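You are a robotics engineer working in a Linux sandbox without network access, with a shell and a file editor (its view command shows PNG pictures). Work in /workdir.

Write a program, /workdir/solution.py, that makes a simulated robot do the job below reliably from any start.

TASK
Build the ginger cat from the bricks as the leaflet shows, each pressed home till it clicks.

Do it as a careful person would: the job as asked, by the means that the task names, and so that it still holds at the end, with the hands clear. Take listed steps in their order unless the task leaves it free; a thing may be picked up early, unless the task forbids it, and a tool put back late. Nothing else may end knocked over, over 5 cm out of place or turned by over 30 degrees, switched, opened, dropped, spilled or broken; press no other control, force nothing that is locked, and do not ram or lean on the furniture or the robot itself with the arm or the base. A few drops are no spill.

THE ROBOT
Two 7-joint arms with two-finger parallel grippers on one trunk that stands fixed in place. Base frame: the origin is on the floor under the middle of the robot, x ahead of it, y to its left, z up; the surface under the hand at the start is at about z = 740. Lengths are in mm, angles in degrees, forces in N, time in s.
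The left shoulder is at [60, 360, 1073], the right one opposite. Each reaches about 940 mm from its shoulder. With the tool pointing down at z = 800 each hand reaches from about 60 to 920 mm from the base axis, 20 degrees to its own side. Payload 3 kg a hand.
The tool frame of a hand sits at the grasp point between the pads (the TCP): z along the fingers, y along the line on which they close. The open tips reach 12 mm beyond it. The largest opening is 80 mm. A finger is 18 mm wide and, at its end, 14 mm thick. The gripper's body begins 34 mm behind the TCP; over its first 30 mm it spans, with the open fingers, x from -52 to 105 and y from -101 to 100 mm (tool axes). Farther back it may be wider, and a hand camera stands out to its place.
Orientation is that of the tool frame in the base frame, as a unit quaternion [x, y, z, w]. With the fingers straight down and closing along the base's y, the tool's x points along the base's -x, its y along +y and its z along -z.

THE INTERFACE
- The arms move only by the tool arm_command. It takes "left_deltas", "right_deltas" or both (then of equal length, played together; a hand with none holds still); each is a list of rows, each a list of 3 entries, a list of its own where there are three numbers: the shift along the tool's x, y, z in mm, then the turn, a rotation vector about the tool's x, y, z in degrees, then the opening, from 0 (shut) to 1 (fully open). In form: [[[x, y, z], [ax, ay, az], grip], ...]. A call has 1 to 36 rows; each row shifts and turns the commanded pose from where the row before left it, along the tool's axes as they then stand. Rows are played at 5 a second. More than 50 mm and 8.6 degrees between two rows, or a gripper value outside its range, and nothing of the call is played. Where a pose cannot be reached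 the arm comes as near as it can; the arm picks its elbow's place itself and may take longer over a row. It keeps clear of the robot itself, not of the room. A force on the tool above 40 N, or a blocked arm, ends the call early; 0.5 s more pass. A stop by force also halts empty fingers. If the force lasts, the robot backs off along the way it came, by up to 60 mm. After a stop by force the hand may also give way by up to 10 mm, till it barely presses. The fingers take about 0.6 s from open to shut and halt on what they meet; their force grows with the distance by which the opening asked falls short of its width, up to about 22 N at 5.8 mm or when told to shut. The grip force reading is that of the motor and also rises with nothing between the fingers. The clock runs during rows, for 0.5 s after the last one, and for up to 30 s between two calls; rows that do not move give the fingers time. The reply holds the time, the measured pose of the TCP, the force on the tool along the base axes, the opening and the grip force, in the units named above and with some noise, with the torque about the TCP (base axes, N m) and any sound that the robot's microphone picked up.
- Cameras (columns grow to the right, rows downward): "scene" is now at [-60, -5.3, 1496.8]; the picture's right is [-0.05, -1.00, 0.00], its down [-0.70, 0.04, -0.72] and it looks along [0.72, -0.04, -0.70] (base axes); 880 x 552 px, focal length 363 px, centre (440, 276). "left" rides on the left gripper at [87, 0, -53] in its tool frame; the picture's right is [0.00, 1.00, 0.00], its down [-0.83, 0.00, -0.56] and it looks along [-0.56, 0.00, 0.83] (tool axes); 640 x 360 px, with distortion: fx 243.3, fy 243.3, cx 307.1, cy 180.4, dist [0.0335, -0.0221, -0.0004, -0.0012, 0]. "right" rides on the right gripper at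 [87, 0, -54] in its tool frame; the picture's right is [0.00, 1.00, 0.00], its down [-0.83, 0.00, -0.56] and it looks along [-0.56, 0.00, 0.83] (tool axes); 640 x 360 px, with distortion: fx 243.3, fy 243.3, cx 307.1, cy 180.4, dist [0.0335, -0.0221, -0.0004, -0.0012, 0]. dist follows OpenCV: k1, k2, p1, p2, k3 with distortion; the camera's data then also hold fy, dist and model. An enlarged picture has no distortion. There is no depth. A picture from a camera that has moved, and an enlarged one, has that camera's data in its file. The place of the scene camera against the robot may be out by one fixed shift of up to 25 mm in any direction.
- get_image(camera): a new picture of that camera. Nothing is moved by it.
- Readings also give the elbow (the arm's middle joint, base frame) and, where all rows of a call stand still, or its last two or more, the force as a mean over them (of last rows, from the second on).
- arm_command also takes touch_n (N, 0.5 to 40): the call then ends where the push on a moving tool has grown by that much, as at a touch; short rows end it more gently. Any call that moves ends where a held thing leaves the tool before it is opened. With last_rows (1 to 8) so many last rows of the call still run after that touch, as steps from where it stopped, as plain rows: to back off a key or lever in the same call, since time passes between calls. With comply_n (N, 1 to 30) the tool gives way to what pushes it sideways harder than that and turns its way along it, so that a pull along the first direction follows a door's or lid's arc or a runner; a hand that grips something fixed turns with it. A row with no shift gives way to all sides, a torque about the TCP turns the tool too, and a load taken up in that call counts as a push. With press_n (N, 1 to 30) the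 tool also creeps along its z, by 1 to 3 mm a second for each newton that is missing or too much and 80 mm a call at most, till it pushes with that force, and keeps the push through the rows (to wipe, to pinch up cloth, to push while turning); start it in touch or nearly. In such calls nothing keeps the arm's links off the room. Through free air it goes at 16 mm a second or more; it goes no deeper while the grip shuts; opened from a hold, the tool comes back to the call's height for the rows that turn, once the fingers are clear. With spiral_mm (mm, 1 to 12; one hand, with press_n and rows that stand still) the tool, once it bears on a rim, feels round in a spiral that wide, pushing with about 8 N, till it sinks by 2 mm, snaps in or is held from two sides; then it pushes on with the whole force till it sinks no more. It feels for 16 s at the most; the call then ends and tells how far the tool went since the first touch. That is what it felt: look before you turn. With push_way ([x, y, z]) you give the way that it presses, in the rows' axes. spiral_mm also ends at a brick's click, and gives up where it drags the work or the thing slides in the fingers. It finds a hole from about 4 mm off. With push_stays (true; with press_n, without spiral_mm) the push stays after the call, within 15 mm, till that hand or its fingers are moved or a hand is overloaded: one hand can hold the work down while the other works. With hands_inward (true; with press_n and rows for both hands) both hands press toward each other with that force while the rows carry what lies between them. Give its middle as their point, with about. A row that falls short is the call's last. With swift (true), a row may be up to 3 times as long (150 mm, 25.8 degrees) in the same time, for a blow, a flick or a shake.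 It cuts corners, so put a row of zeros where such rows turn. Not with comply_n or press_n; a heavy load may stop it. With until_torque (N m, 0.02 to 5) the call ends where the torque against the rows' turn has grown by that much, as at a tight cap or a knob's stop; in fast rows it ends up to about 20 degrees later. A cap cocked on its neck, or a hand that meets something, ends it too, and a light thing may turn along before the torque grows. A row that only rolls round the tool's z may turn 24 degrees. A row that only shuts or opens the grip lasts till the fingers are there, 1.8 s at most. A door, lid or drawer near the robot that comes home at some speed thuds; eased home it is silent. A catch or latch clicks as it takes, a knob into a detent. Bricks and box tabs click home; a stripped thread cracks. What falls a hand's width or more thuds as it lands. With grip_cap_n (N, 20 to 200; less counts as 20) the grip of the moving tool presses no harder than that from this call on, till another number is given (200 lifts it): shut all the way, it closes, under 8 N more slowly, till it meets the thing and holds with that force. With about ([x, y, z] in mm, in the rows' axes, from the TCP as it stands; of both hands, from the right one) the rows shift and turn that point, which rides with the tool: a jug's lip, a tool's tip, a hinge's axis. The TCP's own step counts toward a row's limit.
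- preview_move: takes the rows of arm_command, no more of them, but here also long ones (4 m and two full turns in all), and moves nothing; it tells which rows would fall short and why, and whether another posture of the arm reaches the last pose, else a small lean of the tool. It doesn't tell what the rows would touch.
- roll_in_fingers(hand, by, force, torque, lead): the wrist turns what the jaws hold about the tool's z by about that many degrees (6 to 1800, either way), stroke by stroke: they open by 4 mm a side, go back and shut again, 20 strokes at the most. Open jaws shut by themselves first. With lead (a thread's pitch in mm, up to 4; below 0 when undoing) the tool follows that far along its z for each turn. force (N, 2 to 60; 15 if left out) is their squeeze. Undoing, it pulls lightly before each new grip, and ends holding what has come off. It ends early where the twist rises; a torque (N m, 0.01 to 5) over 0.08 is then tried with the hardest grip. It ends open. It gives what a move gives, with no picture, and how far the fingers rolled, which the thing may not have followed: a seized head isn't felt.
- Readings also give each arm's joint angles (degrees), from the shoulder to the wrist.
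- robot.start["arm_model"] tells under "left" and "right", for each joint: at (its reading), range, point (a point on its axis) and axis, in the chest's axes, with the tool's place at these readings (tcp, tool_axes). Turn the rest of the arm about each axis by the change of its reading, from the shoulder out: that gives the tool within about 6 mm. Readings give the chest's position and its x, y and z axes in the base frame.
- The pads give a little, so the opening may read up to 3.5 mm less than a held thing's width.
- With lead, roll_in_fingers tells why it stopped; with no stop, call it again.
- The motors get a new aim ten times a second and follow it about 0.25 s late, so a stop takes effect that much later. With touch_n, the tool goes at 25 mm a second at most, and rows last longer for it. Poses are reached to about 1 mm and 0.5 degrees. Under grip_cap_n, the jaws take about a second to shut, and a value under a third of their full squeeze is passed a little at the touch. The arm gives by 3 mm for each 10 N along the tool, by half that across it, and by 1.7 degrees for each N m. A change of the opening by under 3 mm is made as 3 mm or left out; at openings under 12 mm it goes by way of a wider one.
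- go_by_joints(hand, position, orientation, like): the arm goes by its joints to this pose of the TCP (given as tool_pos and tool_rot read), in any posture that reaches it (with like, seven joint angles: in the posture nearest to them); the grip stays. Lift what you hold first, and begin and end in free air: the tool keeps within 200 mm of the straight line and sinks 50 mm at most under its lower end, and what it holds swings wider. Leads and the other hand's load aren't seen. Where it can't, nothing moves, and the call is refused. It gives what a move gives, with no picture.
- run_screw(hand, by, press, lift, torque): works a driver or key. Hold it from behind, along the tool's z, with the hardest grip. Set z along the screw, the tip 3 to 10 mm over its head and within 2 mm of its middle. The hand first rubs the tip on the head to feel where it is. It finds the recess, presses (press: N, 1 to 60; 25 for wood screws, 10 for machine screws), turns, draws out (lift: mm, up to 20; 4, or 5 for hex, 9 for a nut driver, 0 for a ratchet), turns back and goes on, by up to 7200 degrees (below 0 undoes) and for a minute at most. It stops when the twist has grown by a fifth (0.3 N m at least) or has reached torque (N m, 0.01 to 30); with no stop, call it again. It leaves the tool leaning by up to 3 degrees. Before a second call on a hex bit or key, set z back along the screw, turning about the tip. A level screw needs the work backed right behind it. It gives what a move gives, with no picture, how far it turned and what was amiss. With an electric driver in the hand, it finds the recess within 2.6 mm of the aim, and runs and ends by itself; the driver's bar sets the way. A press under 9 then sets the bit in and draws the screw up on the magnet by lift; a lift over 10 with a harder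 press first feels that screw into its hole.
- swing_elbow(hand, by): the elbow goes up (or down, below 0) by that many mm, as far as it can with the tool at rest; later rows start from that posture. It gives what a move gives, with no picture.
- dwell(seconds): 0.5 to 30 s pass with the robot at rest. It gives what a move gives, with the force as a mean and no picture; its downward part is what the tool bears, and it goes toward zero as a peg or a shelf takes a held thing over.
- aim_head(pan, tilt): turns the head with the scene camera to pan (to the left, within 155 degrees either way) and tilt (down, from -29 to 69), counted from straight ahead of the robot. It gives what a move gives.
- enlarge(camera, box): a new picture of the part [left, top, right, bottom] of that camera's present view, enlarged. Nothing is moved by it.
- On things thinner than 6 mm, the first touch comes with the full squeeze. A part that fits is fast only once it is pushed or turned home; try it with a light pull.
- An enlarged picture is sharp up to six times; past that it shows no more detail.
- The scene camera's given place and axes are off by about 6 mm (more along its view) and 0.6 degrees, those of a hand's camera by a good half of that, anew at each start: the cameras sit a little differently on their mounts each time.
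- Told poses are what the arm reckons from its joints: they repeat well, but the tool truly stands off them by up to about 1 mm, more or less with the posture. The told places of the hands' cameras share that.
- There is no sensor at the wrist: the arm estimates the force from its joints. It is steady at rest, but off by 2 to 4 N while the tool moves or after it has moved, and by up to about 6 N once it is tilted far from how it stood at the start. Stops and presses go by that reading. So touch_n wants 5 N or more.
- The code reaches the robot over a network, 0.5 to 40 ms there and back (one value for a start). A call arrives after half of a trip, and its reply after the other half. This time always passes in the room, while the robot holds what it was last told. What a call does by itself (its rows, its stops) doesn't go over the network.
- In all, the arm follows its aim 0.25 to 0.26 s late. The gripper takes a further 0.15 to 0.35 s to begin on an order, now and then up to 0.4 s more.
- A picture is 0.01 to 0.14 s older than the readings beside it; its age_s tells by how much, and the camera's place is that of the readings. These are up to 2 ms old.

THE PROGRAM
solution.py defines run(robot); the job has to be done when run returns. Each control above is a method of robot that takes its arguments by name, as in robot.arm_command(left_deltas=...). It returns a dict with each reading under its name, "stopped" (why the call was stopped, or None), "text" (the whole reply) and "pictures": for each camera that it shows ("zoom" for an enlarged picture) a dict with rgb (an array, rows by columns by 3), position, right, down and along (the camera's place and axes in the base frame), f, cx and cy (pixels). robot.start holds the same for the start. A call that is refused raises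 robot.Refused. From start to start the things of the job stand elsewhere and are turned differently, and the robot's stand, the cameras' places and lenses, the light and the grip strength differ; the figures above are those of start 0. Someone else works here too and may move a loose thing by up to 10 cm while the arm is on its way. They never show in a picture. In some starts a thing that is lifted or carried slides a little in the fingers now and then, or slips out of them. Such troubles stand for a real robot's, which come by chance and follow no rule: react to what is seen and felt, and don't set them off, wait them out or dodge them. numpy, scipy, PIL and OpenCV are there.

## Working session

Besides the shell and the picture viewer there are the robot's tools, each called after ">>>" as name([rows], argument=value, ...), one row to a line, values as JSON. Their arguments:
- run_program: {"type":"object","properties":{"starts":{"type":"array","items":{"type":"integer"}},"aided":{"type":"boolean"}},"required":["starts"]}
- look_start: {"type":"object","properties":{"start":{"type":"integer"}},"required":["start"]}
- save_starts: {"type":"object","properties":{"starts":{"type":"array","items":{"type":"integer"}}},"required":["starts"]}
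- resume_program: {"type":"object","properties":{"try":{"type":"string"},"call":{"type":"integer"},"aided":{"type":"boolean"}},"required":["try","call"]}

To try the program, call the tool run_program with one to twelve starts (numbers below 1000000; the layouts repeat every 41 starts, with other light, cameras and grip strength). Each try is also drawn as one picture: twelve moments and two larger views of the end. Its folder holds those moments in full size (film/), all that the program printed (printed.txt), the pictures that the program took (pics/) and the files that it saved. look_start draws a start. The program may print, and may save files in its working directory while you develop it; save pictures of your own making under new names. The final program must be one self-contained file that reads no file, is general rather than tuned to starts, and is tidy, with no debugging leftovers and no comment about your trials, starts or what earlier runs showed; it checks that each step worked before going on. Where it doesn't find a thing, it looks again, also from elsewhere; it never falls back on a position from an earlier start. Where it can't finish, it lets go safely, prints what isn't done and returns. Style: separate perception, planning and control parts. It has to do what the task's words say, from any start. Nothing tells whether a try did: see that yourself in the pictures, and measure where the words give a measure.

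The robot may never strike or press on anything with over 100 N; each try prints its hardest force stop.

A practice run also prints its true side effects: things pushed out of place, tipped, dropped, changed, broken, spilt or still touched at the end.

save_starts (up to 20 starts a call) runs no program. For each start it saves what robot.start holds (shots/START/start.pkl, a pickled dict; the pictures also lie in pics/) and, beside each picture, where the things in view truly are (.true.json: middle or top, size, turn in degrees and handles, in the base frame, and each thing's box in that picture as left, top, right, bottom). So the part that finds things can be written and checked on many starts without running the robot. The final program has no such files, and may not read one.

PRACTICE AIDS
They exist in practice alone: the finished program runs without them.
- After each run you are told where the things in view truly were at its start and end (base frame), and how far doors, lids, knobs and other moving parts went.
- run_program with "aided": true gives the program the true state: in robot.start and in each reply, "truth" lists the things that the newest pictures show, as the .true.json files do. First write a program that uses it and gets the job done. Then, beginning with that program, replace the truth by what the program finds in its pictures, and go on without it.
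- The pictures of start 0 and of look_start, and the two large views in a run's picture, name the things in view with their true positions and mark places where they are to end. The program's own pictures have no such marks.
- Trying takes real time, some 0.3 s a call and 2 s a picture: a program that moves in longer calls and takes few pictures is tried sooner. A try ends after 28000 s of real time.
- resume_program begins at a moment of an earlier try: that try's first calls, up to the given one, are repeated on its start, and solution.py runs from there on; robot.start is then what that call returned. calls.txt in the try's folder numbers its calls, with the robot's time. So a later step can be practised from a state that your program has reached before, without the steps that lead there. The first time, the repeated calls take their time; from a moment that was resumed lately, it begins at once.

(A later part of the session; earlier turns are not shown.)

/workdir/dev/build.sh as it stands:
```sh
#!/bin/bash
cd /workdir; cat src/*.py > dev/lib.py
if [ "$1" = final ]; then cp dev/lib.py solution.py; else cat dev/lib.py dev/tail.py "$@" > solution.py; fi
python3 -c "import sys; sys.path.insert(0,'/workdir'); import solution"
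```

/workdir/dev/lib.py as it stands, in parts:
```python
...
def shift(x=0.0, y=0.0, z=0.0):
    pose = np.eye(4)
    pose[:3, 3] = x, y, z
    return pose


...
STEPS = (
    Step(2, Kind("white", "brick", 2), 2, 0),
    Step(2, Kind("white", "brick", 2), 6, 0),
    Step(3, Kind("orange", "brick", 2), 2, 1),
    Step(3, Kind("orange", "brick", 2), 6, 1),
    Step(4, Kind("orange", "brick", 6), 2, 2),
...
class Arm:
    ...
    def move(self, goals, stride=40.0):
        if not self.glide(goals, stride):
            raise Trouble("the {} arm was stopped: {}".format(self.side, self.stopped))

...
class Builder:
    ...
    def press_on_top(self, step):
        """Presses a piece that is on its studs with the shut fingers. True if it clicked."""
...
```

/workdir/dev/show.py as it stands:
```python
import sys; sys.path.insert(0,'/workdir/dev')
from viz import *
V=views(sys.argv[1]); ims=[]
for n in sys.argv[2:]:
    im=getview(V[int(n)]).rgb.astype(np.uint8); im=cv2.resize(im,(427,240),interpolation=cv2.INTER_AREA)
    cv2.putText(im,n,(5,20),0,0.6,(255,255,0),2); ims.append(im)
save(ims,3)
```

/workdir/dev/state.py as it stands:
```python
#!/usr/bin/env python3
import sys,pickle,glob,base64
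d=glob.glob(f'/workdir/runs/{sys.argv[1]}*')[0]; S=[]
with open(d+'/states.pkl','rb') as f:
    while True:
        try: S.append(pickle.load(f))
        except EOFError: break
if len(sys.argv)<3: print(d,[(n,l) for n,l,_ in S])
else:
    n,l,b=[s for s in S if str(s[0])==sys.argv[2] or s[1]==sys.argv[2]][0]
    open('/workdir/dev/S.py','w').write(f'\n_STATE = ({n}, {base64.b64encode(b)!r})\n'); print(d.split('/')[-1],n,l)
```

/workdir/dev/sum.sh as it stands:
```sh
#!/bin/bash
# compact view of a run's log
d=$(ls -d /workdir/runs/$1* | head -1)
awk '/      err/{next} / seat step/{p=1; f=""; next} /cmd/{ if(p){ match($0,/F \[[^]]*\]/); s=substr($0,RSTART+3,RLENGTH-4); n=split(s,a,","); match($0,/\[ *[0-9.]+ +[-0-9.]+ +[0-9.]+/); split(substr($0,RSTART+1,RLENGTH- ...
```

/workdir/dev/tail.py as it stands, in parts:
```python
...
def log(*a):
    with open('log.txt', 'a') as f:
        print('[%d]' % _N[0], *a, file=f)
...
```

View /tmp/m.png

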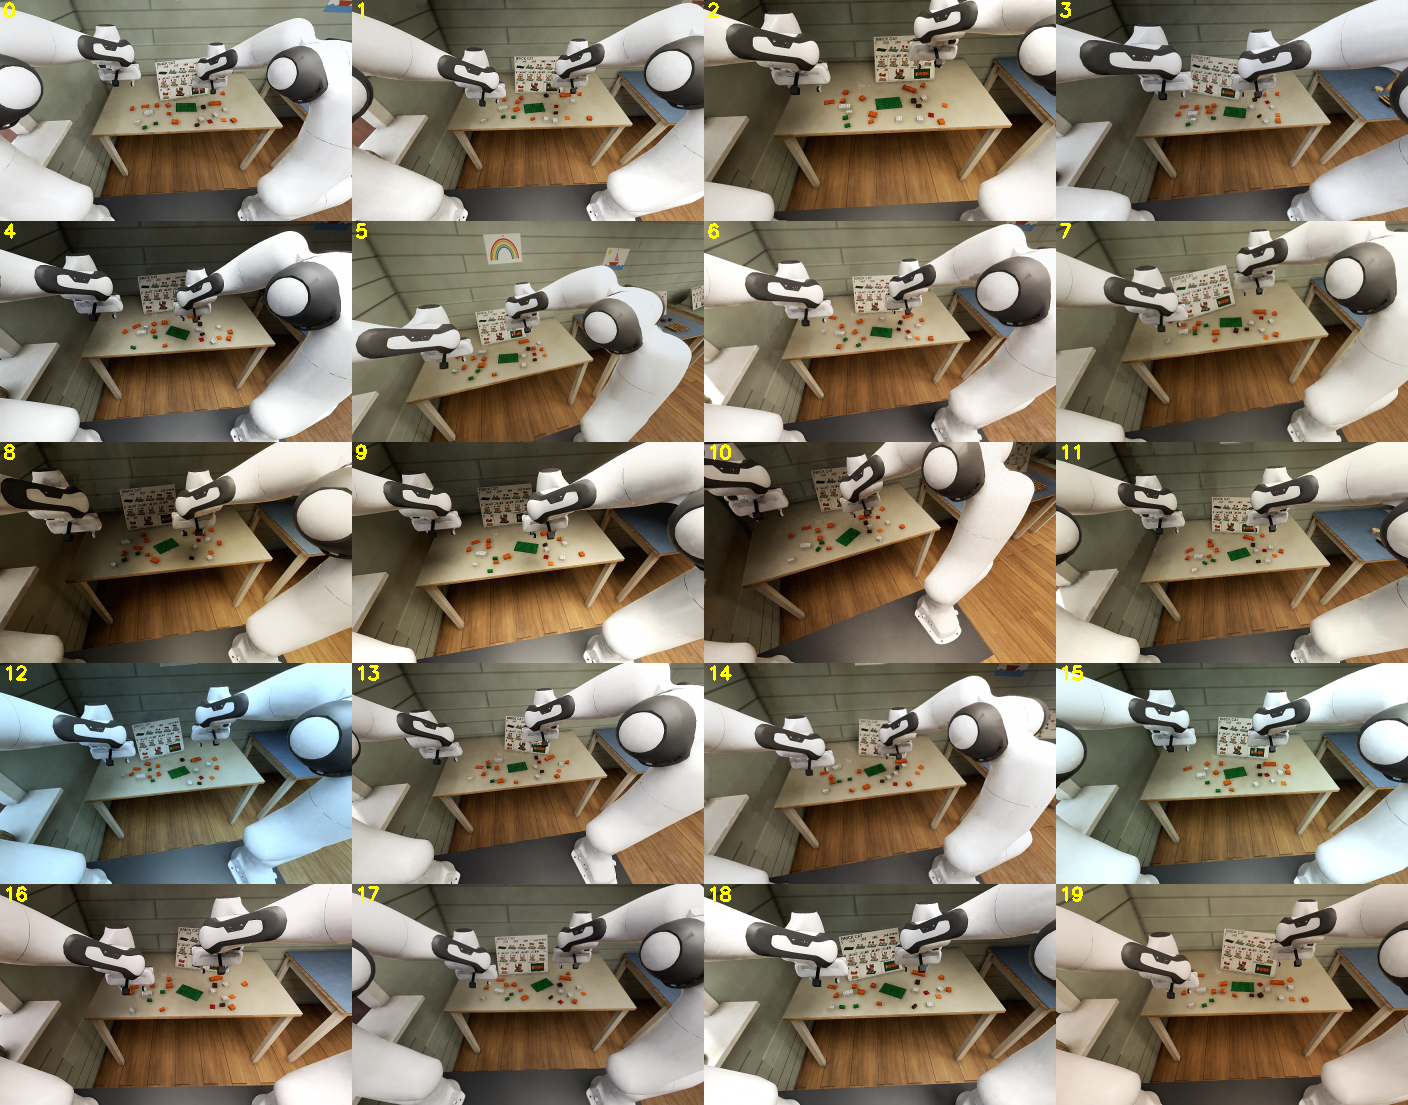

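```bash
cd /workdir; awk -F'[][]' '$2>=262 && $2<=284' runs/021_start2/log.txt | grep -v "   err" | sed -E 's/ +/ /g' | cut -c1-190; echo; dev/sum.sh 021_start4 230 | grep -v "read_hold\|seat hold\|reaches" | awk -F'[][]' '$2>=152 && $2<=190'; for r in 2 4 6; do grep -c " seat step" runs/021_start$r/log.txt;  grep "press ->" runs/021_start$r/log.txt | awk '{printf "%.1f ", $NF}'; echo; done; python3 dev/show.py 021_start4 160 161 164 167 169 171
```

```text
[262] cmd r 13 t485 [ 708.7 -271.3 829.1 7.22 0.24 -0.21] F [-0.4, 0.2, 0.5] o 43.0 0.0 J [-20, 42, 31, 102, -29, 44, 18]
[263] look_at_piece -> <brown 1x2 brick [ 708.65 -270.65 740. 7.61 0. -0. ] 0.88>
[263] add <add <brown 1x2 brick [ 708.65 -270.65 740. 7.61 0. -0. ] 0.88> <grasp right [ 708.65 -270.65 758.9 7.61 -0. -0. ] open 44 cost 1.3> end None>
[264] cmd r 3 t487 [ 708.7 -270.5 794.9 7.68 -0.12 0.11] F [-0.5, -0.5, 1.5] o 43.0 0.0 J [-18, 46, 28, 100, -31, 42, 19]
[265] cmd r 10 t489 [ 709. -270.4 758.5 7.68 -0.12 0.11] F [-0.5, 1.6, 1.2] o 43.0 0.0 {'touch_n': 9.0} J [-16, 50, 26, 99, -32, 39, 20]
[266] cmd r 3 t491 [ 709. -270.5 758.5 7.68 -0.11 -0.01] F [-0.52, 1.49, 1.32] o 31.0 21.1 J [-16, 50, 26, 99, -32, 39, 20]
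[267] cmd r 21 t496 [667.3 -33.6 854.1 93.73 -0.4 -0.26] F [0.2, -0.3, 2.1] o 31.0 21.2 J [-9, 52, 46, 91, -44, 56, -42]
[268] read_hold slid [-0.8 -0.28 0.01 -0.14 -0.24 -0.1 ] sup 0.76 shown 0.77
[268] seat hold [-0.8 0.28 18.89 0.1 -0.24 0.14] base moved [ 0.43 -0.12 0.32 -0.13 -0.02 0.07] rel [ -1.74 -70.64 11.41 0.11 -0.5 -0.16]
[269] cmd r 8 t498 [738.1 -31.2 854.1 93.73 0.25 -0.07] F [-1.2, 0.4, 0.6] o 31.0 21.2 J [-2, 62, 44, 70, -42, 64, -50]
[270] read_hold slid [-0.11 0.31 0.38 0.04 -0.21 0.06] sup 0.71 shown 0.88
[270] seat hold [-0.91 -0.04 18.51 0.03 -0.45 0.1 ] base moved [-0.21 0.29 0.11 0.11 0.04 -0.07] rel [ 0.36 0.26 11.69 -0.1 -0.1 -0.02]
[270] seat step11 brown 1x2 brick [-0.91 -0.04 18.51 0.03 -0.45 0.1 ]
[271] cmd r 28 t504 [737. -30.9 846. 93.65 0.41 -0.23] F [-0.3, 1.4, 4.9] o 31.0 20.8 pop J [-2, 62, 43, 70, -42, 63, -50]
[272] cmd r 5 t506 [737.2 -30.8 845.9 93.81 0.41 -0.23] F [-2.06, 0.35, 10.14] o 31.0 21.0 J [-2, 62, 43, 70, -42, 63, -50]
[273] cmd r 3 t507 [737.2 -30.8 846. 93.73 0.25 -0.07] F [0.1, 0.5, 2.2] o 31.0 21.2 J [-1, 62, 43, 70, -42, 63, -50]
[273] press -> 0.10000000000002274
[274] read_hold slid [ 0.41 -0.39 0.21 0.07 -0.12 0.01] sup 0.79 shown 0.64
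[274] seat hold [-0.51 0.35 18.29 0.02 -0.57 0.03] base moved [-0. -0.42 0.27 0.03 -0.04 -0.05] rel [ 0.36 -0.59 3.57 -0.07 -0.18 0.04]
[275] cmd r 5 t508 [737.9 -29.8 848.5 93.73 0.25 -0.07] F [0.2, 0.3, 2.4] o 31.0 20.9 J [-1, 62, 43, 70, -42, 64, -50]
[276] cmd r 28 t514 [737. -30.4 844.7 93.81 0.25 -0.23] F [-0.8, 1.1, 3.9] o 31.0 21.3 J [-1, 62, 43, 70, -42, 63, -50]
[277] cmd r 6 t516 [736.6 -30.8 841.9 93.81 0.33 -0.31] F [0.82, 1.63, 6.57] o 31.0 21.1 click J [-1, 62, 42, 70, -42, 63, -50]
[278] cmd r 3 t517 [736.7 -30.7 841.9 93.73 0.25 -0.07] F [-0.2, 0.5, 2.0] o 31.0 21.2 J [-1, 62, 42, 70, -42, 63, -50]
[278] press -> 2.800000000000068
[279] cmd r 3 t519 [736.7 -30.7 841.9 93.73 0.25 -0.07] F [-0.27, 0.39, 1.45] o 43.0 0.0 J [-1, 62, 42, 70, -42, 63, -50]
[280] cmd r 5 t520 [736.7 -30.7 886.3 93.73 0.25 -0.07] F [-0.7, 0.7, 0.6] o 43.0 0.1 J [-3, 59, 46, 70, -42, 67, -50]
[281] stands_proud -> False
[281] CHECKPOINT advance 12
[282] cmd r 17 t524 [ 471.3 -520.8 999.5 0.11 0.11 0.11] F [-0.4, -0.4, 1.0] o 43.0 0.0 J [-64, -17, 42, 144, 15, 50, -33]
[283] reaches -> True
[284] cmd l 16 t528 [848.1 191.8 823.8 -22.21 -5.65 -13.88] F [-0.2, 0.8, -0.8] o 44.2 0.1 J [0, 60, 18, 68, -18, 39, -3]

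[153] look_at_piece -> <white 2x2 brick [ 729.52 -411.74 740. 60.13 0. -0. ] 0.85>
[153] add <add <white 2x2 brick [ 729.52 -411.74 740. 60.13 0. -0. ] 0.85> <grasp right [ 729.52 -411.74 758.9 60.13 0. -0. ] open 44 cost 0.0> end None>
[157] cmd r 22 t296 [ 687.2 -280.3 854.2 60.51 -0.3 -0.17] F [0.6, 0.0, -1.6] o 20.9 0.1 stopped in row 12 (right hand): the held thing left the tool; the commanded pose is now the measured one thud
[157] TROUBLE the right arm was stopped: stopped in row 12 (right hand): the held thing left the tool; the commanded pose is now the measured one
[157] recover None
[157] empty_hand
[160] seek [ 687.72 -280.13 835.3 ]
[165] read_stray -> None
[166] read_stray -> <orange 2x3 brick [ 783.22 -180.1 756.44 53.7 -39.66 -6.21] 0.53>
[169] read_stray -> None
[169] look_at_piece -> None
[169] TROUBLE the orange 2x3 brick is no longer there [ 783.22 -180.1 756.44]
[169] recover [ 783.22 -180.1 756.44]
[169] seek [ 783.22 -180.1 756.44]
[173] look_at_piece -> <white 2x2 brick [ 701.15 -328.47 740. 60.65 0. -0. ] 0.84>
[173] add <add <white 2x2 brick [ 701.15 -328.47 740. 60.65 0. -0. ] 0.84> <grasp right [ 701.15 -328.47 758.9 60.65 0. -0. ] open 44 cost 0.0> end None>
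[183] press -> 3.2999999999999545
[186] stands_proud -> False
[188] look_at_piece -> <brown 2x2 brick [ 779.22 -276.65 740. 85.3 0. 0. ] 0.83>
[188] add <add <brown 2x2 brick [ 779.22 -276.65 740. 85.3 0. 0. ] 0.83> <grasp right [ 779.22 -276.65 758.9 85.3 0. 0. ] open 44 cost 0.6> end None>
20
0.0 3.2 2.8 0.5 2.5 2.9 3.5 3.1 3.0 3.2 3.0 3.0 0.4 2.6 0.1 2.8 3.1 2.9 2.6 3.1 3.0 3.2 3.1 3.0 
20
3.0 2.8 3.1 3.2 2.9 3.3 3.2 2.9 3.3 2.8 3.2 0.1 2.6 3.2 3.1 3.0 3.0 3.0 4.3 3.4 3.2 
20
3.2 3.1 2.9 2.9 3.5 3.0 3.2 3.1 3.3 3.3 3.1 3.0 3.1 2.9 2.8 3.6 2.9 3.6 3.2 3.3 Traceback (most recent call last):
  File "/workdir/dev/show.py", line 5, in <module>
    im=getview(V[int(n)]).rgb.astype(np.uint8); im=cv2.resize(im,(427,240),interpolation=cv2.INTER_AREA)
               ~^^^^^^^^
KeyError: 160
```

```bash
cd /workdir; python3 dev/state.py 021_start2 281; cat > dev/x8.py <<'E'

def _entry(b, **extra):
    r = b.sight.robot
    def truth(tag):
        t = r.get_image(camera='right').get('truth')
        log(tag, t)
    truth('T0')
    arm = b.arms['right']
    arm.move([shift(z=30) @ arm.aim])
    for i in (9, 10, 9):
        print(i, b.press_on_top(STEPS[i]))
        arm.move([shift(z=25) @ arm.aim])
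        truth('T%d' % i)
E
dev/build.sh dev/S.py dev/x8.py
```

```text
021_start2 281 advance 12
```

>>> resume_program(try="021_start2", call=281, aided=true)

```text
start 2: the program ran to its end; ended at 558 s after 24 calls; force stops 0; side effects: none; picture: runs/022_start2/film.png
truly, at the start (base frame, mm): green base plate middle [750.0, -90.0, 745.0], turned -86.0 degrees; white two-by-two brick middle [606.0, -138.0, 752.0], turned 81.0 degrees; white two-by-two brick middle [777.0, -316.0, 752.0], turned -70.0 degrees; orange two-by-two brick middle [576.0, -370.0, 752.0], turned -84.0 degrees; orange two-by-two brick middle [799.0, 73.0, 752.0], turned -50.0 degrees; orange two-by-six brick middle [874.0, -241.0, 752.0], turned 56.0 degrees; orange two-by-three brick middle [652.0, 9.0, 752.0], turned -112.0 degrees; brown two-by-two brick middle [756.0, -249.0, 752.0], turned -93.0 degrees; white two-by-two brick middle [602.0, -254.0, 752.0], turned 85.0 degrees; orange two-by-two building tile middle [712.0, -434.0, 743.0], turned 66.0 degrees; red two-by-two building plate middle [634.0, -329.0, 745.0], turned -105.0 degrees; brown one-by-two brick middle [708.0, -271.0, 752.0], turned -83.0 degrees; white two-by-four brick middle [726.0, 177.0, 752.0], turned -91.0 degrees; orange one-by-two brick middle [597.0, 20.0, 752.0], turned -67.0 degrees; orange two-by-two brick middle [865.0, 184.0, 752.0], turned 68.0 degrees; green one-by-two brick middle [576.0, 150.0, 752.0], turned -74.0 degrees
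truly, at the end (base frame, mm): green base plate middle [740.0, -88.0, 745.0], turned -86.0 degrees; white two-by-two brick middle [738.0, -56.0, 758.0], turned 94.0 degrees; white two-by-two brick middle [742.0, -120.0, 816.0], turned 4.0 degrees; orange two-by-two brick middle [738.0, -56.0, 777.0], turned -86.0 degrees; orange two-by-two brick middle [742.0, -120.0, 777.0], turned 4.0 degrees; orange two-by-six brick middle [740.0, -88.0, 797.0], turned 94.0 degrees; orange two-by-three brick middle [737.0, -48.0, 816.0], turned -86.0 degrees; brown two-by-two brick middle [740.0, -88.0, 816.0], turned -86.0 degrees; white two-by-two brick middle [742.0, -120.0, 758.0], turned 94.0 degrees; orange two-by-two building tile middle [739.0, -72.0, 827.0], turned 94.0 degrees; red two-by-two building plate middle [742.0, -120.0, 829.0], turned -86.0 degrees; brown one-by-two brick middle [736.0, -32.0, 835.0], turned 4.0 degrees; white two-by-four brick middle [742.0, -120.0, 841.0], turned -86.0 degrees; orange one-by-two brick middle [597.0, 20.0, 752.0], turned -67.0 degrees; orange two-by-two brick middle [865.0, 184.0, 752.0], turned 68.0 degrees; green one-by-two brick middle [576.0, 150.0, 752.0], turned -74.0 degrees
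9 True
10 False
9 False
```

```bash
cd /workdir; ls; ls src dev runs; wc -l src/*.py; cat dev/build.sh
```

```text
data
dev
pics
runs
shots
solution.py
src
start0
dev:
S.py
__pycache__
base.py
build.sh
err.py
lib.py
mklay.py
mont.py
rnd.py
seatview.py
show.py
sim.py
state.py
sum.sh
t1.py
t10.py
t11.py
t12.py
t13.py
t14.py
t15.py
t16.py
t17.py
t18.py
t19.py
t2.py
t3.py
t4.py
t5.py
t6.py
t7.py
t8.py
t9.py
tail.py
top.py
viz.py
x1.py
x2.py
x3.py
x4.py
x5.py
x6.py
x7.py
x8.py

runs:
002_start0
003_start0
003_start1
003_start2
003_start3
003_start4
003_start7
004_start0
005_start0
006_start0
006_start1
006_start10
006_start2
006_start3
006_start4
006_start5
006_start7
007_start0
008_start0
009_start0
010_start0
011_start0
012_start0
013_start0
014_start0
015_start0
016_start41
017_start11
017_start12
017_start13
017_start14
017_start15
017_start6
017_start8
017_start9
018_start1
018_start2
018_start3
018_start41
019_start1
019_start2
019_start3
019_start41
020_start0
021_start2
021_start4
021_start5
021_start6
022_start2

src:
a_head.py
b_geometry.py
c_fit.py
d_detect.py
e_calib.py
f_sight.py
g_plan.py
h_control.py
i_job.py
   16 src/a_head.py
  314 src/b_geometry.py
  277 src/c_fit.py
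  286 src/d_detect.py
   32 src/e_calib.py
  213 src/f_sight.py
  380 src/g_plan.py
  128 src/h_control.py
  342 src/i_job.py
 1988 total
#!/bin/bash
cd /workdir; cat src/*.py > dev/lib.py
if [ "$1" = final ]; then cp dev/lib.py solution.py; else cat dev/lib.py dev/tail.py "$@" > solution.py; fi
python3 -c "import sys; sys.path.insert(0,'/workdir'); import solution"
```

```bash
cd /workdir; cat src/a_head.py src/b_geometry.py
```

```text
"""Builds the leaflet's ginger cat on the green base plate.

Parts of this file: geometry and the leaflet's model, perception, planning, control, the job.
Lengths are in mm, angles in degrees, forces in N. Poses are 4 x 4 matrices in the base frame.
"""
import copy
import itertools
from collections import Counter
from dataclasses import dataclass, replace
from functools import lru_cache, partial

import cv2
import numpy as np
from scipy.optimize import least_squares
from scipy.spatial import ConvexHull
from scipy.spatial.transform import Rotation


# ======================================================================================
# Geometry
# ======================================================================================

def shift(x=0.0, y=0.0, z=0.0):
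    pose = np.eye(4)
    pose[:3, 3] = x, y, z
    return pose


def turn(x=0.0, y=0.0, z=0.0):
    """The turn by a rotation vector."""
    pose = np.eye(4)
    pose[:3, :3] = Rotation.from_rotvec([x, y, z], degrees=True).as_matrix()
    return pose


def from_vector(six):
    return shift(*six[:3]) @ turn(*six[3:])


def to_vector(pose):
    return np.r_[pose[:3, 3], Rotation.from_matrix(pose[:3, :3]).as_rotvec(degrees=True)]


def level_pose(x, y, z, yaw):
    return shift(x, y, z) @ turn(z=yaw)


def inverse(pose):
    return np.linalg.inv(pose)


def apply(pose, points):
    return np.asarray(points, float) @ pose[:3, :3].T + pose[:3, 3]


def tilt_of(pose):
    return np.degrees(np.arccos(np.clip(pose[2, 2], -1, 1)))


def heading(vector):
    return np.degrees(np.arctan2(vector[1], vector[0]))


def yaw_of(pose):
    return heading(pose[:, 0])


def wrap(angle, period=360.0):
    return (angle + period / 2) % period - period / 2


def gap(first, second):
    """The level distance between two poses."""
    return float(np.linalg.norm(first[:2, 3] - second[:2, 3]))


def box(xs, ys, zs):
    return np.array(list(itertools.product(xs, ys, zs)), float)


def square(reach, zs=(0,)):
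    return box((-reach, reach), (-reach, reach), zs)


class Solid:
    """A convex body, given by its corners."""

    def __init__(self, corners, planes=None):
        self.corners = np.asarray(corners, float)
        if planes is None:
            planes = np.unique(ConvexHull(self.corners).equations.round(6), axis=0)
        self.planes = planes

    def moved(self, pose):
        return Solid(apply(pose, self.corners), self.planes @ inverse(pose))

    def heights(self, points):
        """How far each point lies outside each face."""
        return points @ self.planes[:, :3].T + self.planes[:, 3]

    def distance(self, points):
        """A lower bound of each point's distance from the body; below 0 inside it."""
        return self.heights(points).max(axis=-1)

    def hides(self, points, eye, skin=0.15):
        """Which points have this body between them and the eye."""
        start = self.heights(points) + skin
        rate = self.heights(eye) + skin - start
        crossing = -start / np.where(np.abs(rate) < 1e-9, 1e-9, rate)
        enters = np.where(rate < 0, crossing, 0.0).max(axis=1)
        leaves = np.where(rate >= 0, crossing, 1.0).min(axis=1)
        return np.maximum(enters, 0.0) < np.minimum(leaves, 1.0)

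    def edges(self):
        """Each edge as its two ends and the normals of its two faces."""
        on_face = np.abs(self.heights(self.corners)) < 1e-3
        for i, j in itertools.combinations(range(len(self.corners)), 2):
            faces = np.flatnonzero(on_face[i] & on_face[j])
            if len(faces) == 2:
                yield self.corners[i], self.corners[j], *self.planes[faces, :3]


# ======================================================================================
# The bricks and the leaflet's model
# ======================================================================================

TABLE_Z = 740.0
PITCH = 16.0
BRICK = 19.2
FLAT = 6.4
STUD_HEIGHT = 4.2
STUD_RADIUS = 4.6
HOLE_RADIUS = 2.87
SLOPE_LIP = 6.7


@dataclass(frozen=True)
class Kind:
    """A sort of piece. Its frame lies in the middle of its underside, x along the cat."""
    colour: str
    form: str
    columns: int
    rows: int = 2
    bevel: float = 0.25

    def __str__(self):
        return "{} {}x{} {}".format(self.colour, *sorted((self.rows, self.columns)), self.form)

    @property
    def height(self):
        return BRICK if self.form in ("brick", "slope") else FLAT

    @property
    def half(self):
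        return np.array([self.columns, self.rows]) * PITCH / 2 - self.bevel

    @property
    def period(self):
        """The smallest turn after which the piece looks the same."""
        return 360 if self.form == "slope" else 90 if self.columns == self.rows else 180

    @property
    @lru_cache(maxsize=None)
    def body(self):
        x, y = self.half
        if self.form != "slope":
            return Solid(box((-x, x), (-y, y), (0, self.height)))
        side = [(-x, 0), (x, 0), (x, SLOPE_LIP), (0, BRICK), (-x, BRICK)]
        return Solid([(along, across, up) for along, up in side for across in (-y, y)])

    @property
    @lru_cache(maxsize=None)
    def bounds(self):
        """The box round the piece and its studs."""
        x, y = self.half
        return Solid(box((-x, x), (-y, y), (0, self.height + (self.form != "tile") * STUD_HEIGHT)))

    @property
    def studs(self):
        """The foot of each stud."""
        columns = {"tile": 0, "slope": 1}.get(self.form, self.columns)
        xs = (np.arange(columns) - (self.columns - 1) / 2) * PITCH
        ys = (np.arange(self.rows) - (self.rows - 1) / 2) * PITCH
        return box(xs, ys, [self.height]).reshape(-1, 3)


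BASE = Kind("green", "plate", 10, 6, 0.0)


@dataclass(frozen=True)
class Step:
    """One piece of the leaflet: its first column on the base, and how high it stands on it.

    grip_at: where along it the fingers take it, over the studs that it goes on and off its neighbour.
    beside: on which side along the cat it has a neighbour by then.
    """
    number: int
    kind: Kind
    column: int
    bricks_below: int
    flats_below: int = 0
    yaw: int = 0
    grip_at: float = 0.0
    beside: int = 0

    @property
    def seat(self):
        """The piece's pose in the frame of the base."""
        along = (self.column + (self.kind.columns - BASE.columns) / 2) * PITCH
        up = self.bricks_below * BRICK + (1 + self.flats_below) * FLAT
        return level_pose(along, 0, up, self.yaw)


STEPS = (
    Step(2, Kind("white", "brick", 2), 2, 0),
    Step(2, Kind("white", "brick", 2), 6, 0),
    Step(3, Kind("orange", "brick", 2), 2, 1),
    Step(3, Kind("orange", "brick", 2), 6, 1),
    Step(4, Kind("orange", "brick", 6), 2, 2),
    Step(5, Kind("white", "brick", 2), 6, 3),
    Step(5, Kind("brown", "brick", 2), 4, 3, beside=1),
    Step(5, Kind("orange", "brick", 3), 1, 3, grip_at=8, beside=1),
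    Step(6, Kind("red", "plate", 2), 6, 4),
    Step(6, Kind("orange", "tile", 2), 3, 4),
    Step(7, Kind("white", "brick", 4), 5, 4, 1),
    Step(7, Kind("brown", "brick", 1), 1, 4),
    Step(8, Kind("orange", "brick", 2), 6, 5, 1),
    Step(8, Kind("orange", "brick", 1), 1, 5),
    Step(9, Kind("green", "brick", 1), 5, 5, 1, grip_at=-3.5, beside=1),
    Step(9, Kind("green", "brick", 1), 8, 5, 1, grip_at=3.5, beside=-1),
    Step(9, Kind("white", "brick", 1), 1, 6),
    Step(10, Kind("orange", "plate", 4), 5, 6, 1),
    Step(11, Kind("orange", "slope", 2), 5, 6, 2),
    Step(11, Kind("orange", "slope", 2), 7, 6, 2, yaw=180, beside=-1),
)
KINDS = tuple(dict.fromkeys(step.kind for step in STEPS))


def studs_under(step):
    """How many studs a piece goes on."""
    studs = np.vstack([apply(seat, kind.studs) for kind, seat in cat_parts(STEPS.index(step))])
    return int((step.kind.body.moved(step.seat).distance(studs + [0, 0, 1]) < 0).sum())


def cat_parts(count):
    """The base and the first so many pieces, each as its kind and its pose on the base."""
    return [(BASE, np.eye(4))] + [(step.kind, step.seat) for step in STEPS[:count]]


# The leaflet is an A3 sheet on a stand. Its frame lies in the middle of its foot, x to the back.
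SHEET = turn(y=28)
SHEET_SIZE = ((-211, 211), (0, 300))
SHEET_PLAN_VIEW = ((-179, -63), (10, 79))
LEAFLET_STAND = Solid(np.vstack([apply(SHEET, box([-4], (-216, 216), (-3, 305))),
                                 box([200], (-216, 216), (-1, 270))]))


# ======================================================================================
# The robot's shape and reach
# ======================================================================================

SHOULDER = {"left": np.array([60, 360, 1073.0]), "right": np.array([60, -360, 1073.0])}
OUTWARD = {"left": 1, "right": -1}
ARM_LENGTH = 719.0
WRIST_BACK, WRIST_ASIDE = 207.0, 88.0
DOWN = turn(y=180)
TIP = 12.4
WIDEST = 80.0

# Balls round the gripper's body, its connector, its camera and the wrist: x, y, z, radius.
HAND_BALLS = np.array(
    [(0, y, -53, 25) for y in range(-84, 85, 14)] + [(0, y, -85, 36) for y in range(-72, 73, 24)]
    + [(-40, y, z, 24) for y in (-5, 5) for z in (-56, -72)] + [(90, 0, -67, 29), (55, 0, -80, 18)]
    + [(0, 0, -140, 55), (0, 0, -200, 55), (0, -70, -135, 32)], float)


@lru_cache(maxsize=None)
def finger_solids(opening):
    """The two fingers in the tool frame, each as its padded end and its slanting shank."""
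    solids = []
    for side in (-1, 1):
        def across(*ys):
            return side * (opening / 2 + np.array(ys))
        solids.append(Solid(box((-9, 9), across(0, 15), (-6, TIP))))
        solids.append(Solid(np.vstack([box((-9, 9), across(9, 15), [-6]),
                                       box((-10.5, 10.5), across(11, 26), (-23, -34))])))
    return solids


def tool_pose(position, yaw, lean=(0, 0)):
    """The fingers down, turned by yaw about the upright, then leant by a level rotation vector."""
    return shift(*position) @ turn(*lean) @ turn(z=yaw) @ DOWN


def tool_numbers(pose, side):
    """Position, yaw and lean of a tool pose; the yaw lies within the turn that this wrist makes."""
    axis = np.cross([0, 0, -1], pose[:3, 2])
    size = np.linalg.norm(axis)
    lean = axis[:2] / max(size, 1e-9) * np.degrees(np.arctan2(size, -pose[2, 2]))
    middle = -54 * OUTWARD[side]
    return np.r_[pose[:3, 3], middle + wrap(yaw_of(turn(*-lean) @ pose @ DOWN) - middle), lean]


def tool_path(start, goal, side, shares):
    """Poses on the way between two tool poses."""
    first, last = tool_numbers(start, side), tool_numbers(goal, side)
    steps = [first + share * (last - first) for share in shares]
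    return [tool_pose(step[:3], step[3], step[4:]) for step in steps]


def wrist_of(pose, side):
    foot = pose[:3, 3] - WRIST_BACK * pose[:3, 2]
    aside = SHOULDER[side] - foot
    aside -= (aside @ pose[:3, 2]) * pose[:3, 2]
    return foot + WRIST_ASIDE * aside / np.linalg.norm(aside)


def outward(pose, side):
    """The level direction from an arm's shoulder to a pose."""
    out = pose[:2, 3] - SHOULDER[side][:2]
    return out / np.linalg.norm(out)


def reach_left(pose, side):
    """How much farther the arm could stretch at this pose; below 0 if the wrist cannot take it."""
    out = outward(pose, side)
    twist = (heading(out) - tool_numbers(pose, side)[3]) * OUTWARD[side]
    if not -105 < twist < 197 or pose[:2, 2] @ out > 0.7:
        return -np.inf
    return ARM_LENGTH - np.linalg.norm(wrist_of(pose, side) - SHOULDER[side])
```

```bash
cd /workdir; cat src/c_fit.py src/e_calib.py
```

```text
# ======================================================================================
# Perception: pictures and the fitting of edge models
# ======================================================================================

BODY_EDGE, STUD_RIM, STUD_HOLE = range(3)


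class View:
    """A picture without distortion, with its camera and what is known to block its sight."""

    def __init__(self, picture, correction):
        self.rgb = np.asarray(picture["rgb"], np.float32)
        self.size = np.array(self.rgb.shape[1::-1])
        self.f = float(picture["f"])
        self.centre = np.array([picture["cx"], picture["cy"]], float) - PIXEL_SHIFT
        self.told = camera_pose(picture)
        self.pose = self.told @ correction
        self.tool = None
        self.blockers = []
        self.tensor, self.directions = self._edge_maps()

    def _edge_maps(self):
        """The colour gradient's tensor, and the edges as vectors of twice their angle."""
        smooth = cv2.GaussianBlur(self.rgb, (0, 0), 0.9)
        dx = cv2.Sobel(smooth, cv2.CV_32F, 1, 0, scale=1 / 8)
        dy = cv2.Sobel(smooth, cv2.CV_32F, 0, 1, scale=1 / 8)
        tensor = np.stack([(dx * dx).sum(2), (dx * dy).sum(2), (dy * dy).sum(2)], axis=2)
        light = cv2.GaussianBlur(self.rgb.max(axis=2), (0, 0), 12) + 40
        tensor /= (light * light)[..., None]
        doubled = np.stack([tensor[..., 0] - tensor[..., 2], 2 * tensor[..., 1]], axis=2)
        strength = np.sqrt(np.linalg.norm(doubled, axis=2, keepdims=True)) + 1e-9
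        return tensor, doubled / (strength * (strength + EDGE_CONTRAST))

    @property
    def eye(self):
        return self.pose[:3, 3]

    def behind(self, solids):
        """The same view, with these bodies in the way as well."""
        view = copy.copy(self)
        view.blockers = self.blockers + list(solids)
        return view

    def project(self, points):
        local = (np.asarray(points) - self.eye) @ self.pose[:3, :3]
        return self.centre + self.f * local[..., :2] / np.maximum(local[..., 2:], 1.0)

    def on_level(self, pixels, z):
        """Where the rays through these pixels meet the level z."""
        flat = (np.asarray(pixels, float) - self.centre) / self.f
        rays = np.concatenate([flat, np.ones_like(flat[..., :1])], axis=-1) @ self.pose[:3, :3].T
        return self.eye + rays * (z - self.eye[2]) / np.minimum(rays[..., 2:], -1e-3)

    def scale(self, point):
        """Pixels for each mm at this point."""
        return self.f / max((point - self.eye) @ self.pose[:3, 2], 1.0)

    def shows(self, points, border=2):
        pixels = self.project(points)
        shown = np.all((pixels > border) & (pixels < self.size - 1 - border), axis=1)
        for solid in self.blockers:
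            shown &= ~solid.hides(points, self.eye)
        return shown

    def outline(self, corners):
        return cv2.convexHull(self.project(corners).clip(-9999, 9999).astype(np.float32))[:, 0]

    def mask(self, corner_sets, grow=0):
        """The pixels that these convex bodies cover."""
        mask = np.zeros(self.rgb.shape[:2], np.uint8)
        for corners in corner_sets:
            fill(mask, self.outline(corners))
        return widen(mask, grow) > 0


PIXEL_SHIFT = 0.5
EDGE_CONTRAST = 0.012


def camera_pose(picture):
    pose = shift(*picture["position"])
    axes = np.column_stack([picture[name] for name in ("right", "down", "along")])
    pose[:3, :3] = Rotation.from_matrix(axes).as_matrix()
    return pose


def fill(mask, polygon):
    cv2.fillConvexPoly(mask, np.round(polygon * 16).astype(np.int32), 1, shift=4)


def widen(mask, pixels):
    """Grows a mask by so many pixels, or shrinks it if they are below 0."""
    radius = int(round(abs(pixels)))
    disc = cv2.getStructuringElement(cv2.MORPH_ELLIPSE, (2 * radius + 1,) * 2)
    return (cv2.dilate if pixels > 0 else cv2.erode)(mask.astype(np.uint8), disc)


def sample(image, pixels):
    """The image between its pixels; pixels has the shape (n, m, 2)."""
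    return cv2.remap(image, pixels.astype(np.float32), None, cv2.INTER_LINEAR)


class Model:
    """The edges of bodies and studs that move as one, as points with their tangents."""

    def __init__(self, solids, studs=()):
        self.solids, self.studs = solids, np.reshape(studs, (-1, 3))
        rows = [row for solid in self.solids for row in self._body_rows(solid)]
        rows += [row for stud in self.studs for row in self._stud_rows(stud)]
        table = np.array(rows)
        self.points, self.tangents = table[:, 0:3], table[:, 3:6]
        self.faces, self.sort = table[:, 6:12].reshape(-1, 2, 3), table[:, 12]
        tops = self.points[self.sort == STUD_RIM]
        self.corners = np.vstack([solid.corners for solid in self.solids] + [tops])
        self.middle = (self.corners.min(axis=0) + self.corners.max(axis=0)) / 2

    @staticmethod
    def _body_rows(solid, spacing=2.0):
        for start, end, first, second in solid.edges():
            length = np.linalg.norm(end - start)
            count = max(int(length / spacing), 2)
            for share in (np.arange(count) + 0.5) / count:
                point = start + share * (end - start)
                yield [*point, *(end - start) / length, *first, *second, BODY_EDGE]

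    @staticmethod
    def _stud_rows(foot, count=12):
        for angle in (np.arange(count) + 0.5) * 2 * np.pi / count:
            out = np.array([np.cos(angle), np.sin(angle), 0])
            for radius, sort in ((STUD_RADIUS, STUD_RIM), (HOLE_RADIUS, STUD_HOLE)):
                point = foot + radius * out + [0, 0, STUD_HEIGHT]
                yield [*point, -out[1], out[0], 0, 0, 0, 1, 0, 0, 1, sort]

    def facing(self, eye):
        """The indices of the edge points that the model does not hide from this eye."""
        rays = eye - self.points
        rays /= np.linalg.norm(rays, axis=1, keepdims=True)
        index = np.flatnonzero((np.einsum("nfk,nk->nf", self.faces, rays) > 0.02).any(axis=1))
        for solid in self.solids:
            index = index[~solid.hides(self.points[index], eye)]
        body = index[self.sort[index] == BODY_EDGE]
        points, rays = self.points[body, None], rays[body, None]
        rise = self.studs[:, 2] + STUD_HEIGHT * 0.8 - points[..., 2]
        passing = points[..., :2] + rays[..., :2] * (rise / np.maximum(rays[..., 2], 0.05))[..., None]
        near = np.linalg.norm(passing - self.studs[:, :2], axis=2) < STUD_RADIUS + 0.5
        return np.setdiff1d(index, body[(near & (rise > 0)).any(axis=1)])


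@lru_cache(maxsize=None)
def piece_model(kind):
    return Model([kind.body], kind.studs)


@lru_cache(maxsize=None)
def cat_model(count):
    """The base with the first so many pieces on it."""
    parts = cat_parts(count)
    return Model([kind.body.moved(seat) for kind, seat in parts],
                 np.vstack([apply(seat, kind.studs) for kind, seat in parts]))


@lru_cache(maxsize=None)
def leaflet_model():
    """The sheet's outline and that of the green view from above on it."""
    return Model([Solid(box(depths, *sides)).moved(SHEET)
                  for depths, sides in (((0, 0.4), SHEET_SIZE), ((-0.4, 0), SHEET_PLAN_VIEW))])


@dataclass
class Fit:
    """A model's pose, how well the picture bears its edges out, and the share of them in view."""
    pose: np.ndarray
    support: float
    shown: float


class EdgeFitter:
    """Moves a model till its edges lie on those of a picture.

    Moves are six numbers: shifts along and turns about the model's own axes, at its middle.
    """

    def __init__(self, view, model, pose):
        self.view, self.model, self.pose = view, model, pose
        self.pick_edges()

    def pick_edges(self):
        facing = self.model.facing(apply(inverse(self.pose), self.view.eye))
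        self.index = facing[self.view.shows(apply(self.pose, self.model.points[facing]))]
        self.shown = len(self.index) / max(len(facing), 1)

    def moved(self, move):
        return self.pose @ shift(*self.model.middle) @ from_vector(move) @ shift(*-self.model.middle)

    def layout(self, stride=1):
        """The edge points in the picture, their normals, and their travel for each move."""
        index = self.index[::stride]
        points = self.model.points[index]
        pixels = self.view.project(apply(self.pose, points))
        along = self.view.project(apply(self.pose, points + 0.1 * self.model.tangents[index])) - pixels
        normals = along[:, ::-1] * [1, -1] / (np.linalg.norm(along, axis=1, keepdims=True) + 1e-9)
        travel = [self.view.project(apply(self.moved(move), points)) - pixels for move in np.eye(6) * 0.1]
        return pixels, normals, np.stack(travel, axis=2) / 0.1

    @staticmethod
    def agreement(directions, pixels, normals):
        """How well the picture's edges agree with the model's, for each set of pixels."""
        doubled = np.column_stack([normals[:, 0] ** 2 - normals[:, 1] ** 2, 2 * normals.prod(axis=1)])
        return np.einsum("mnk,nk->mn", sample(directions, pixels), doubled)

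    def search(self, spans, step=0.8):
        """Tries a grid of moves within these spans and takes the best."""
        if len(self.index) < 12:
            return self
        pixels, normals, travel = self.layout(stride=2 * (len(self.index) // 700) + 1)
        radius = np.linalg.norm(self.model.corners - self.model.middle, axis=1).max()
        steps = [step] * 3 + [1.5 * np.degrees(step / radius)] * 3
        axes = [np.arange(-round(span / size), round(span / size) + 1) * size for span, size in zip(spans, steps)]
        moves = np.array(list(itertools.product(*axes)), np.float32)
        blur = 0.4 * step * self.view.scale(self.pose[:3, 3])
        directions = cv2.GaussianBlur(self.view.directions, (0, 0), blur)
        rates = travel.reshape(-1, 6).T.astype(np.float32)
        scores = [self.agreement(directions, pixels + (chunk @ rates).reshape(len(chunk), -1, 2), normals).mean(1)
                  for chunk in np.array_split(moves, len(moves) // 1000 + 1)]
        self.pose = self.moved(moves[np.argmax(np.concatenate(scores))])
        self.pick_edges()
        return self

    def offsets(self, pixels, normals, reach):
        """How far along its normal each point finds an edge, and how clear that edge is."""
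        along = np.linspace(-1.5, 1.5, 25) * reach
        tensor = sample(self.view.tensor, pixels[:, None] + along[:, None] * normals[:, None])
        nx, ny = normals[:, :1], normals[:, 1:]
        profile = np.sqrt(np.maximum(
            nx * nx * tensor[..., 0] + 2 * nx * ny * tensor[..., 1] + ny * ny * tensor[..., 2], 0))
        profile = cv2.GaussianBlur(profile, (7, 1), 0.4 / (along[1] - along[0]))
        left, middle, right = profile[:, :-2], profile[:, 1:-1], profile[:, 2:]
        clear = middle / (middle + 2 * EDGE_CONTRAST) * ((middle >= left) & (middle > right))
        best = np.argmax(clear * np.exp(-(along[1:-1] / reach) ** 2), axis=1)
        at = np.arange(len(best)), best
        bend = np.maximum(2 * middle[at] - left[at] - right[at], 1e-9)
        fine = np.clip((right[at] - left[at]) / (2 * bend), -0.5, 0.5)
        return along[best + 1] + fine * (along[1] - along[0]), clear[at] ** 2

    def refine(self, freedom, reaches=(1.0, 0.8, 0.6, 0.5, 0.4, 0.4)):
        """Least squares on the nearest edges. freedom: how far each move may be off beforehand."""
        stiffness = np.diag(1 / np.maximum(freedom, 1e-4) ** 2)
        total = np.zeros(6)
        scale = self.view.scale(self.pose[:3, 3])
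        for reach in reaches if len(self.index) >= 12 else ():
            reach = max(reach * scale, 1.3)
            pixels, normals, travel = self.layout()
            offsets, clear = self.offsets(pixels, normals, reach)
            rates = np.einsum("nk,nkm->nm", normals, travel)
            move = np.zeros(6)
            for _ in range(4):
                weights = clear / (1 + ((offsets - rates @ move) / (0.4 * reach)) ** 2) ** 2
                move = np.linalg.solve((rates.T * weights) @ rates + stiffness,
                                       (rates.T * weights) @ offsets - stiffness @ total)
            total += move
            self.pose = self.moved(move)
        return self

    def result(self):
        if len(self.index) < 12:
            return Fit(self.pose, 0.0, self.shown)
        pixels, normals, _ = self.layout()
        agreement = self.agreement(self.view.directions, pixels[None], normals)[0]
        body = self.model.sort[self.index] == BODY_EDGE
        support = np.mean([agreement[group].mean() for group in (body, ~body) if group.sum() >= 6])
        return Fit(self.pose, float(support), self.shown)


ON_TABLE = (9, 9, 0, 0, 0, 9)
UNBOUND = (9, 9, 9, 9, 9, 9)


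# ======================================================================================
# Perception: the cameras' true places
# ======================================================================================

def solve_camera(sightings, doubt, base, base_doubt):
    """A camera's correction, the base's pose and the misfit, from where the base seemed to be.

    sightings: pairs of the camera's told pose and the base's pose in the camera's frame.
    doubt: how far the camera's place (mm) and axes (degrees) may be off.
    base, base_doubt: where the base is thought to be, and how far that may be off.
    """
    marks = box((-80, 80), (-48, 48), [FLAT])
    spreads = np.r_[np.repeat(doubt, 3), base_doubt, base_doubt, min(base_doubt, 1.0), base_doubt]

    def unpack(values):
        placed = level_pose(*base[:2, 3] + values[6:8], TABLE_Z + values[8], yaw_of(base) + values[9])
        return from_vector(values[:6]), placed

    def misfit(values):
        correction, placed = unpack(values)
        errors = [apply(told @ correction @ seen, marks) - apply(placed, marks) for told, seen in sightings]
        return np.r_[np.ravel(errors) / 0.5, values / spreads]

    solution = least_squares(misfit, np.zeros(10))
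    return *unpack(solution.x), 0.5 * np.sqrt(np.mean(solution.fun[:-10] ** 2))


def facing_like(pose, reference):
    """The bare base looks the same when turned half round; this picks the nearer of the two."""
    return pose if abs(wrap(yaw_of(pose) - yaw_of(reference))) < 90 else pose @ turn(z=180)
```

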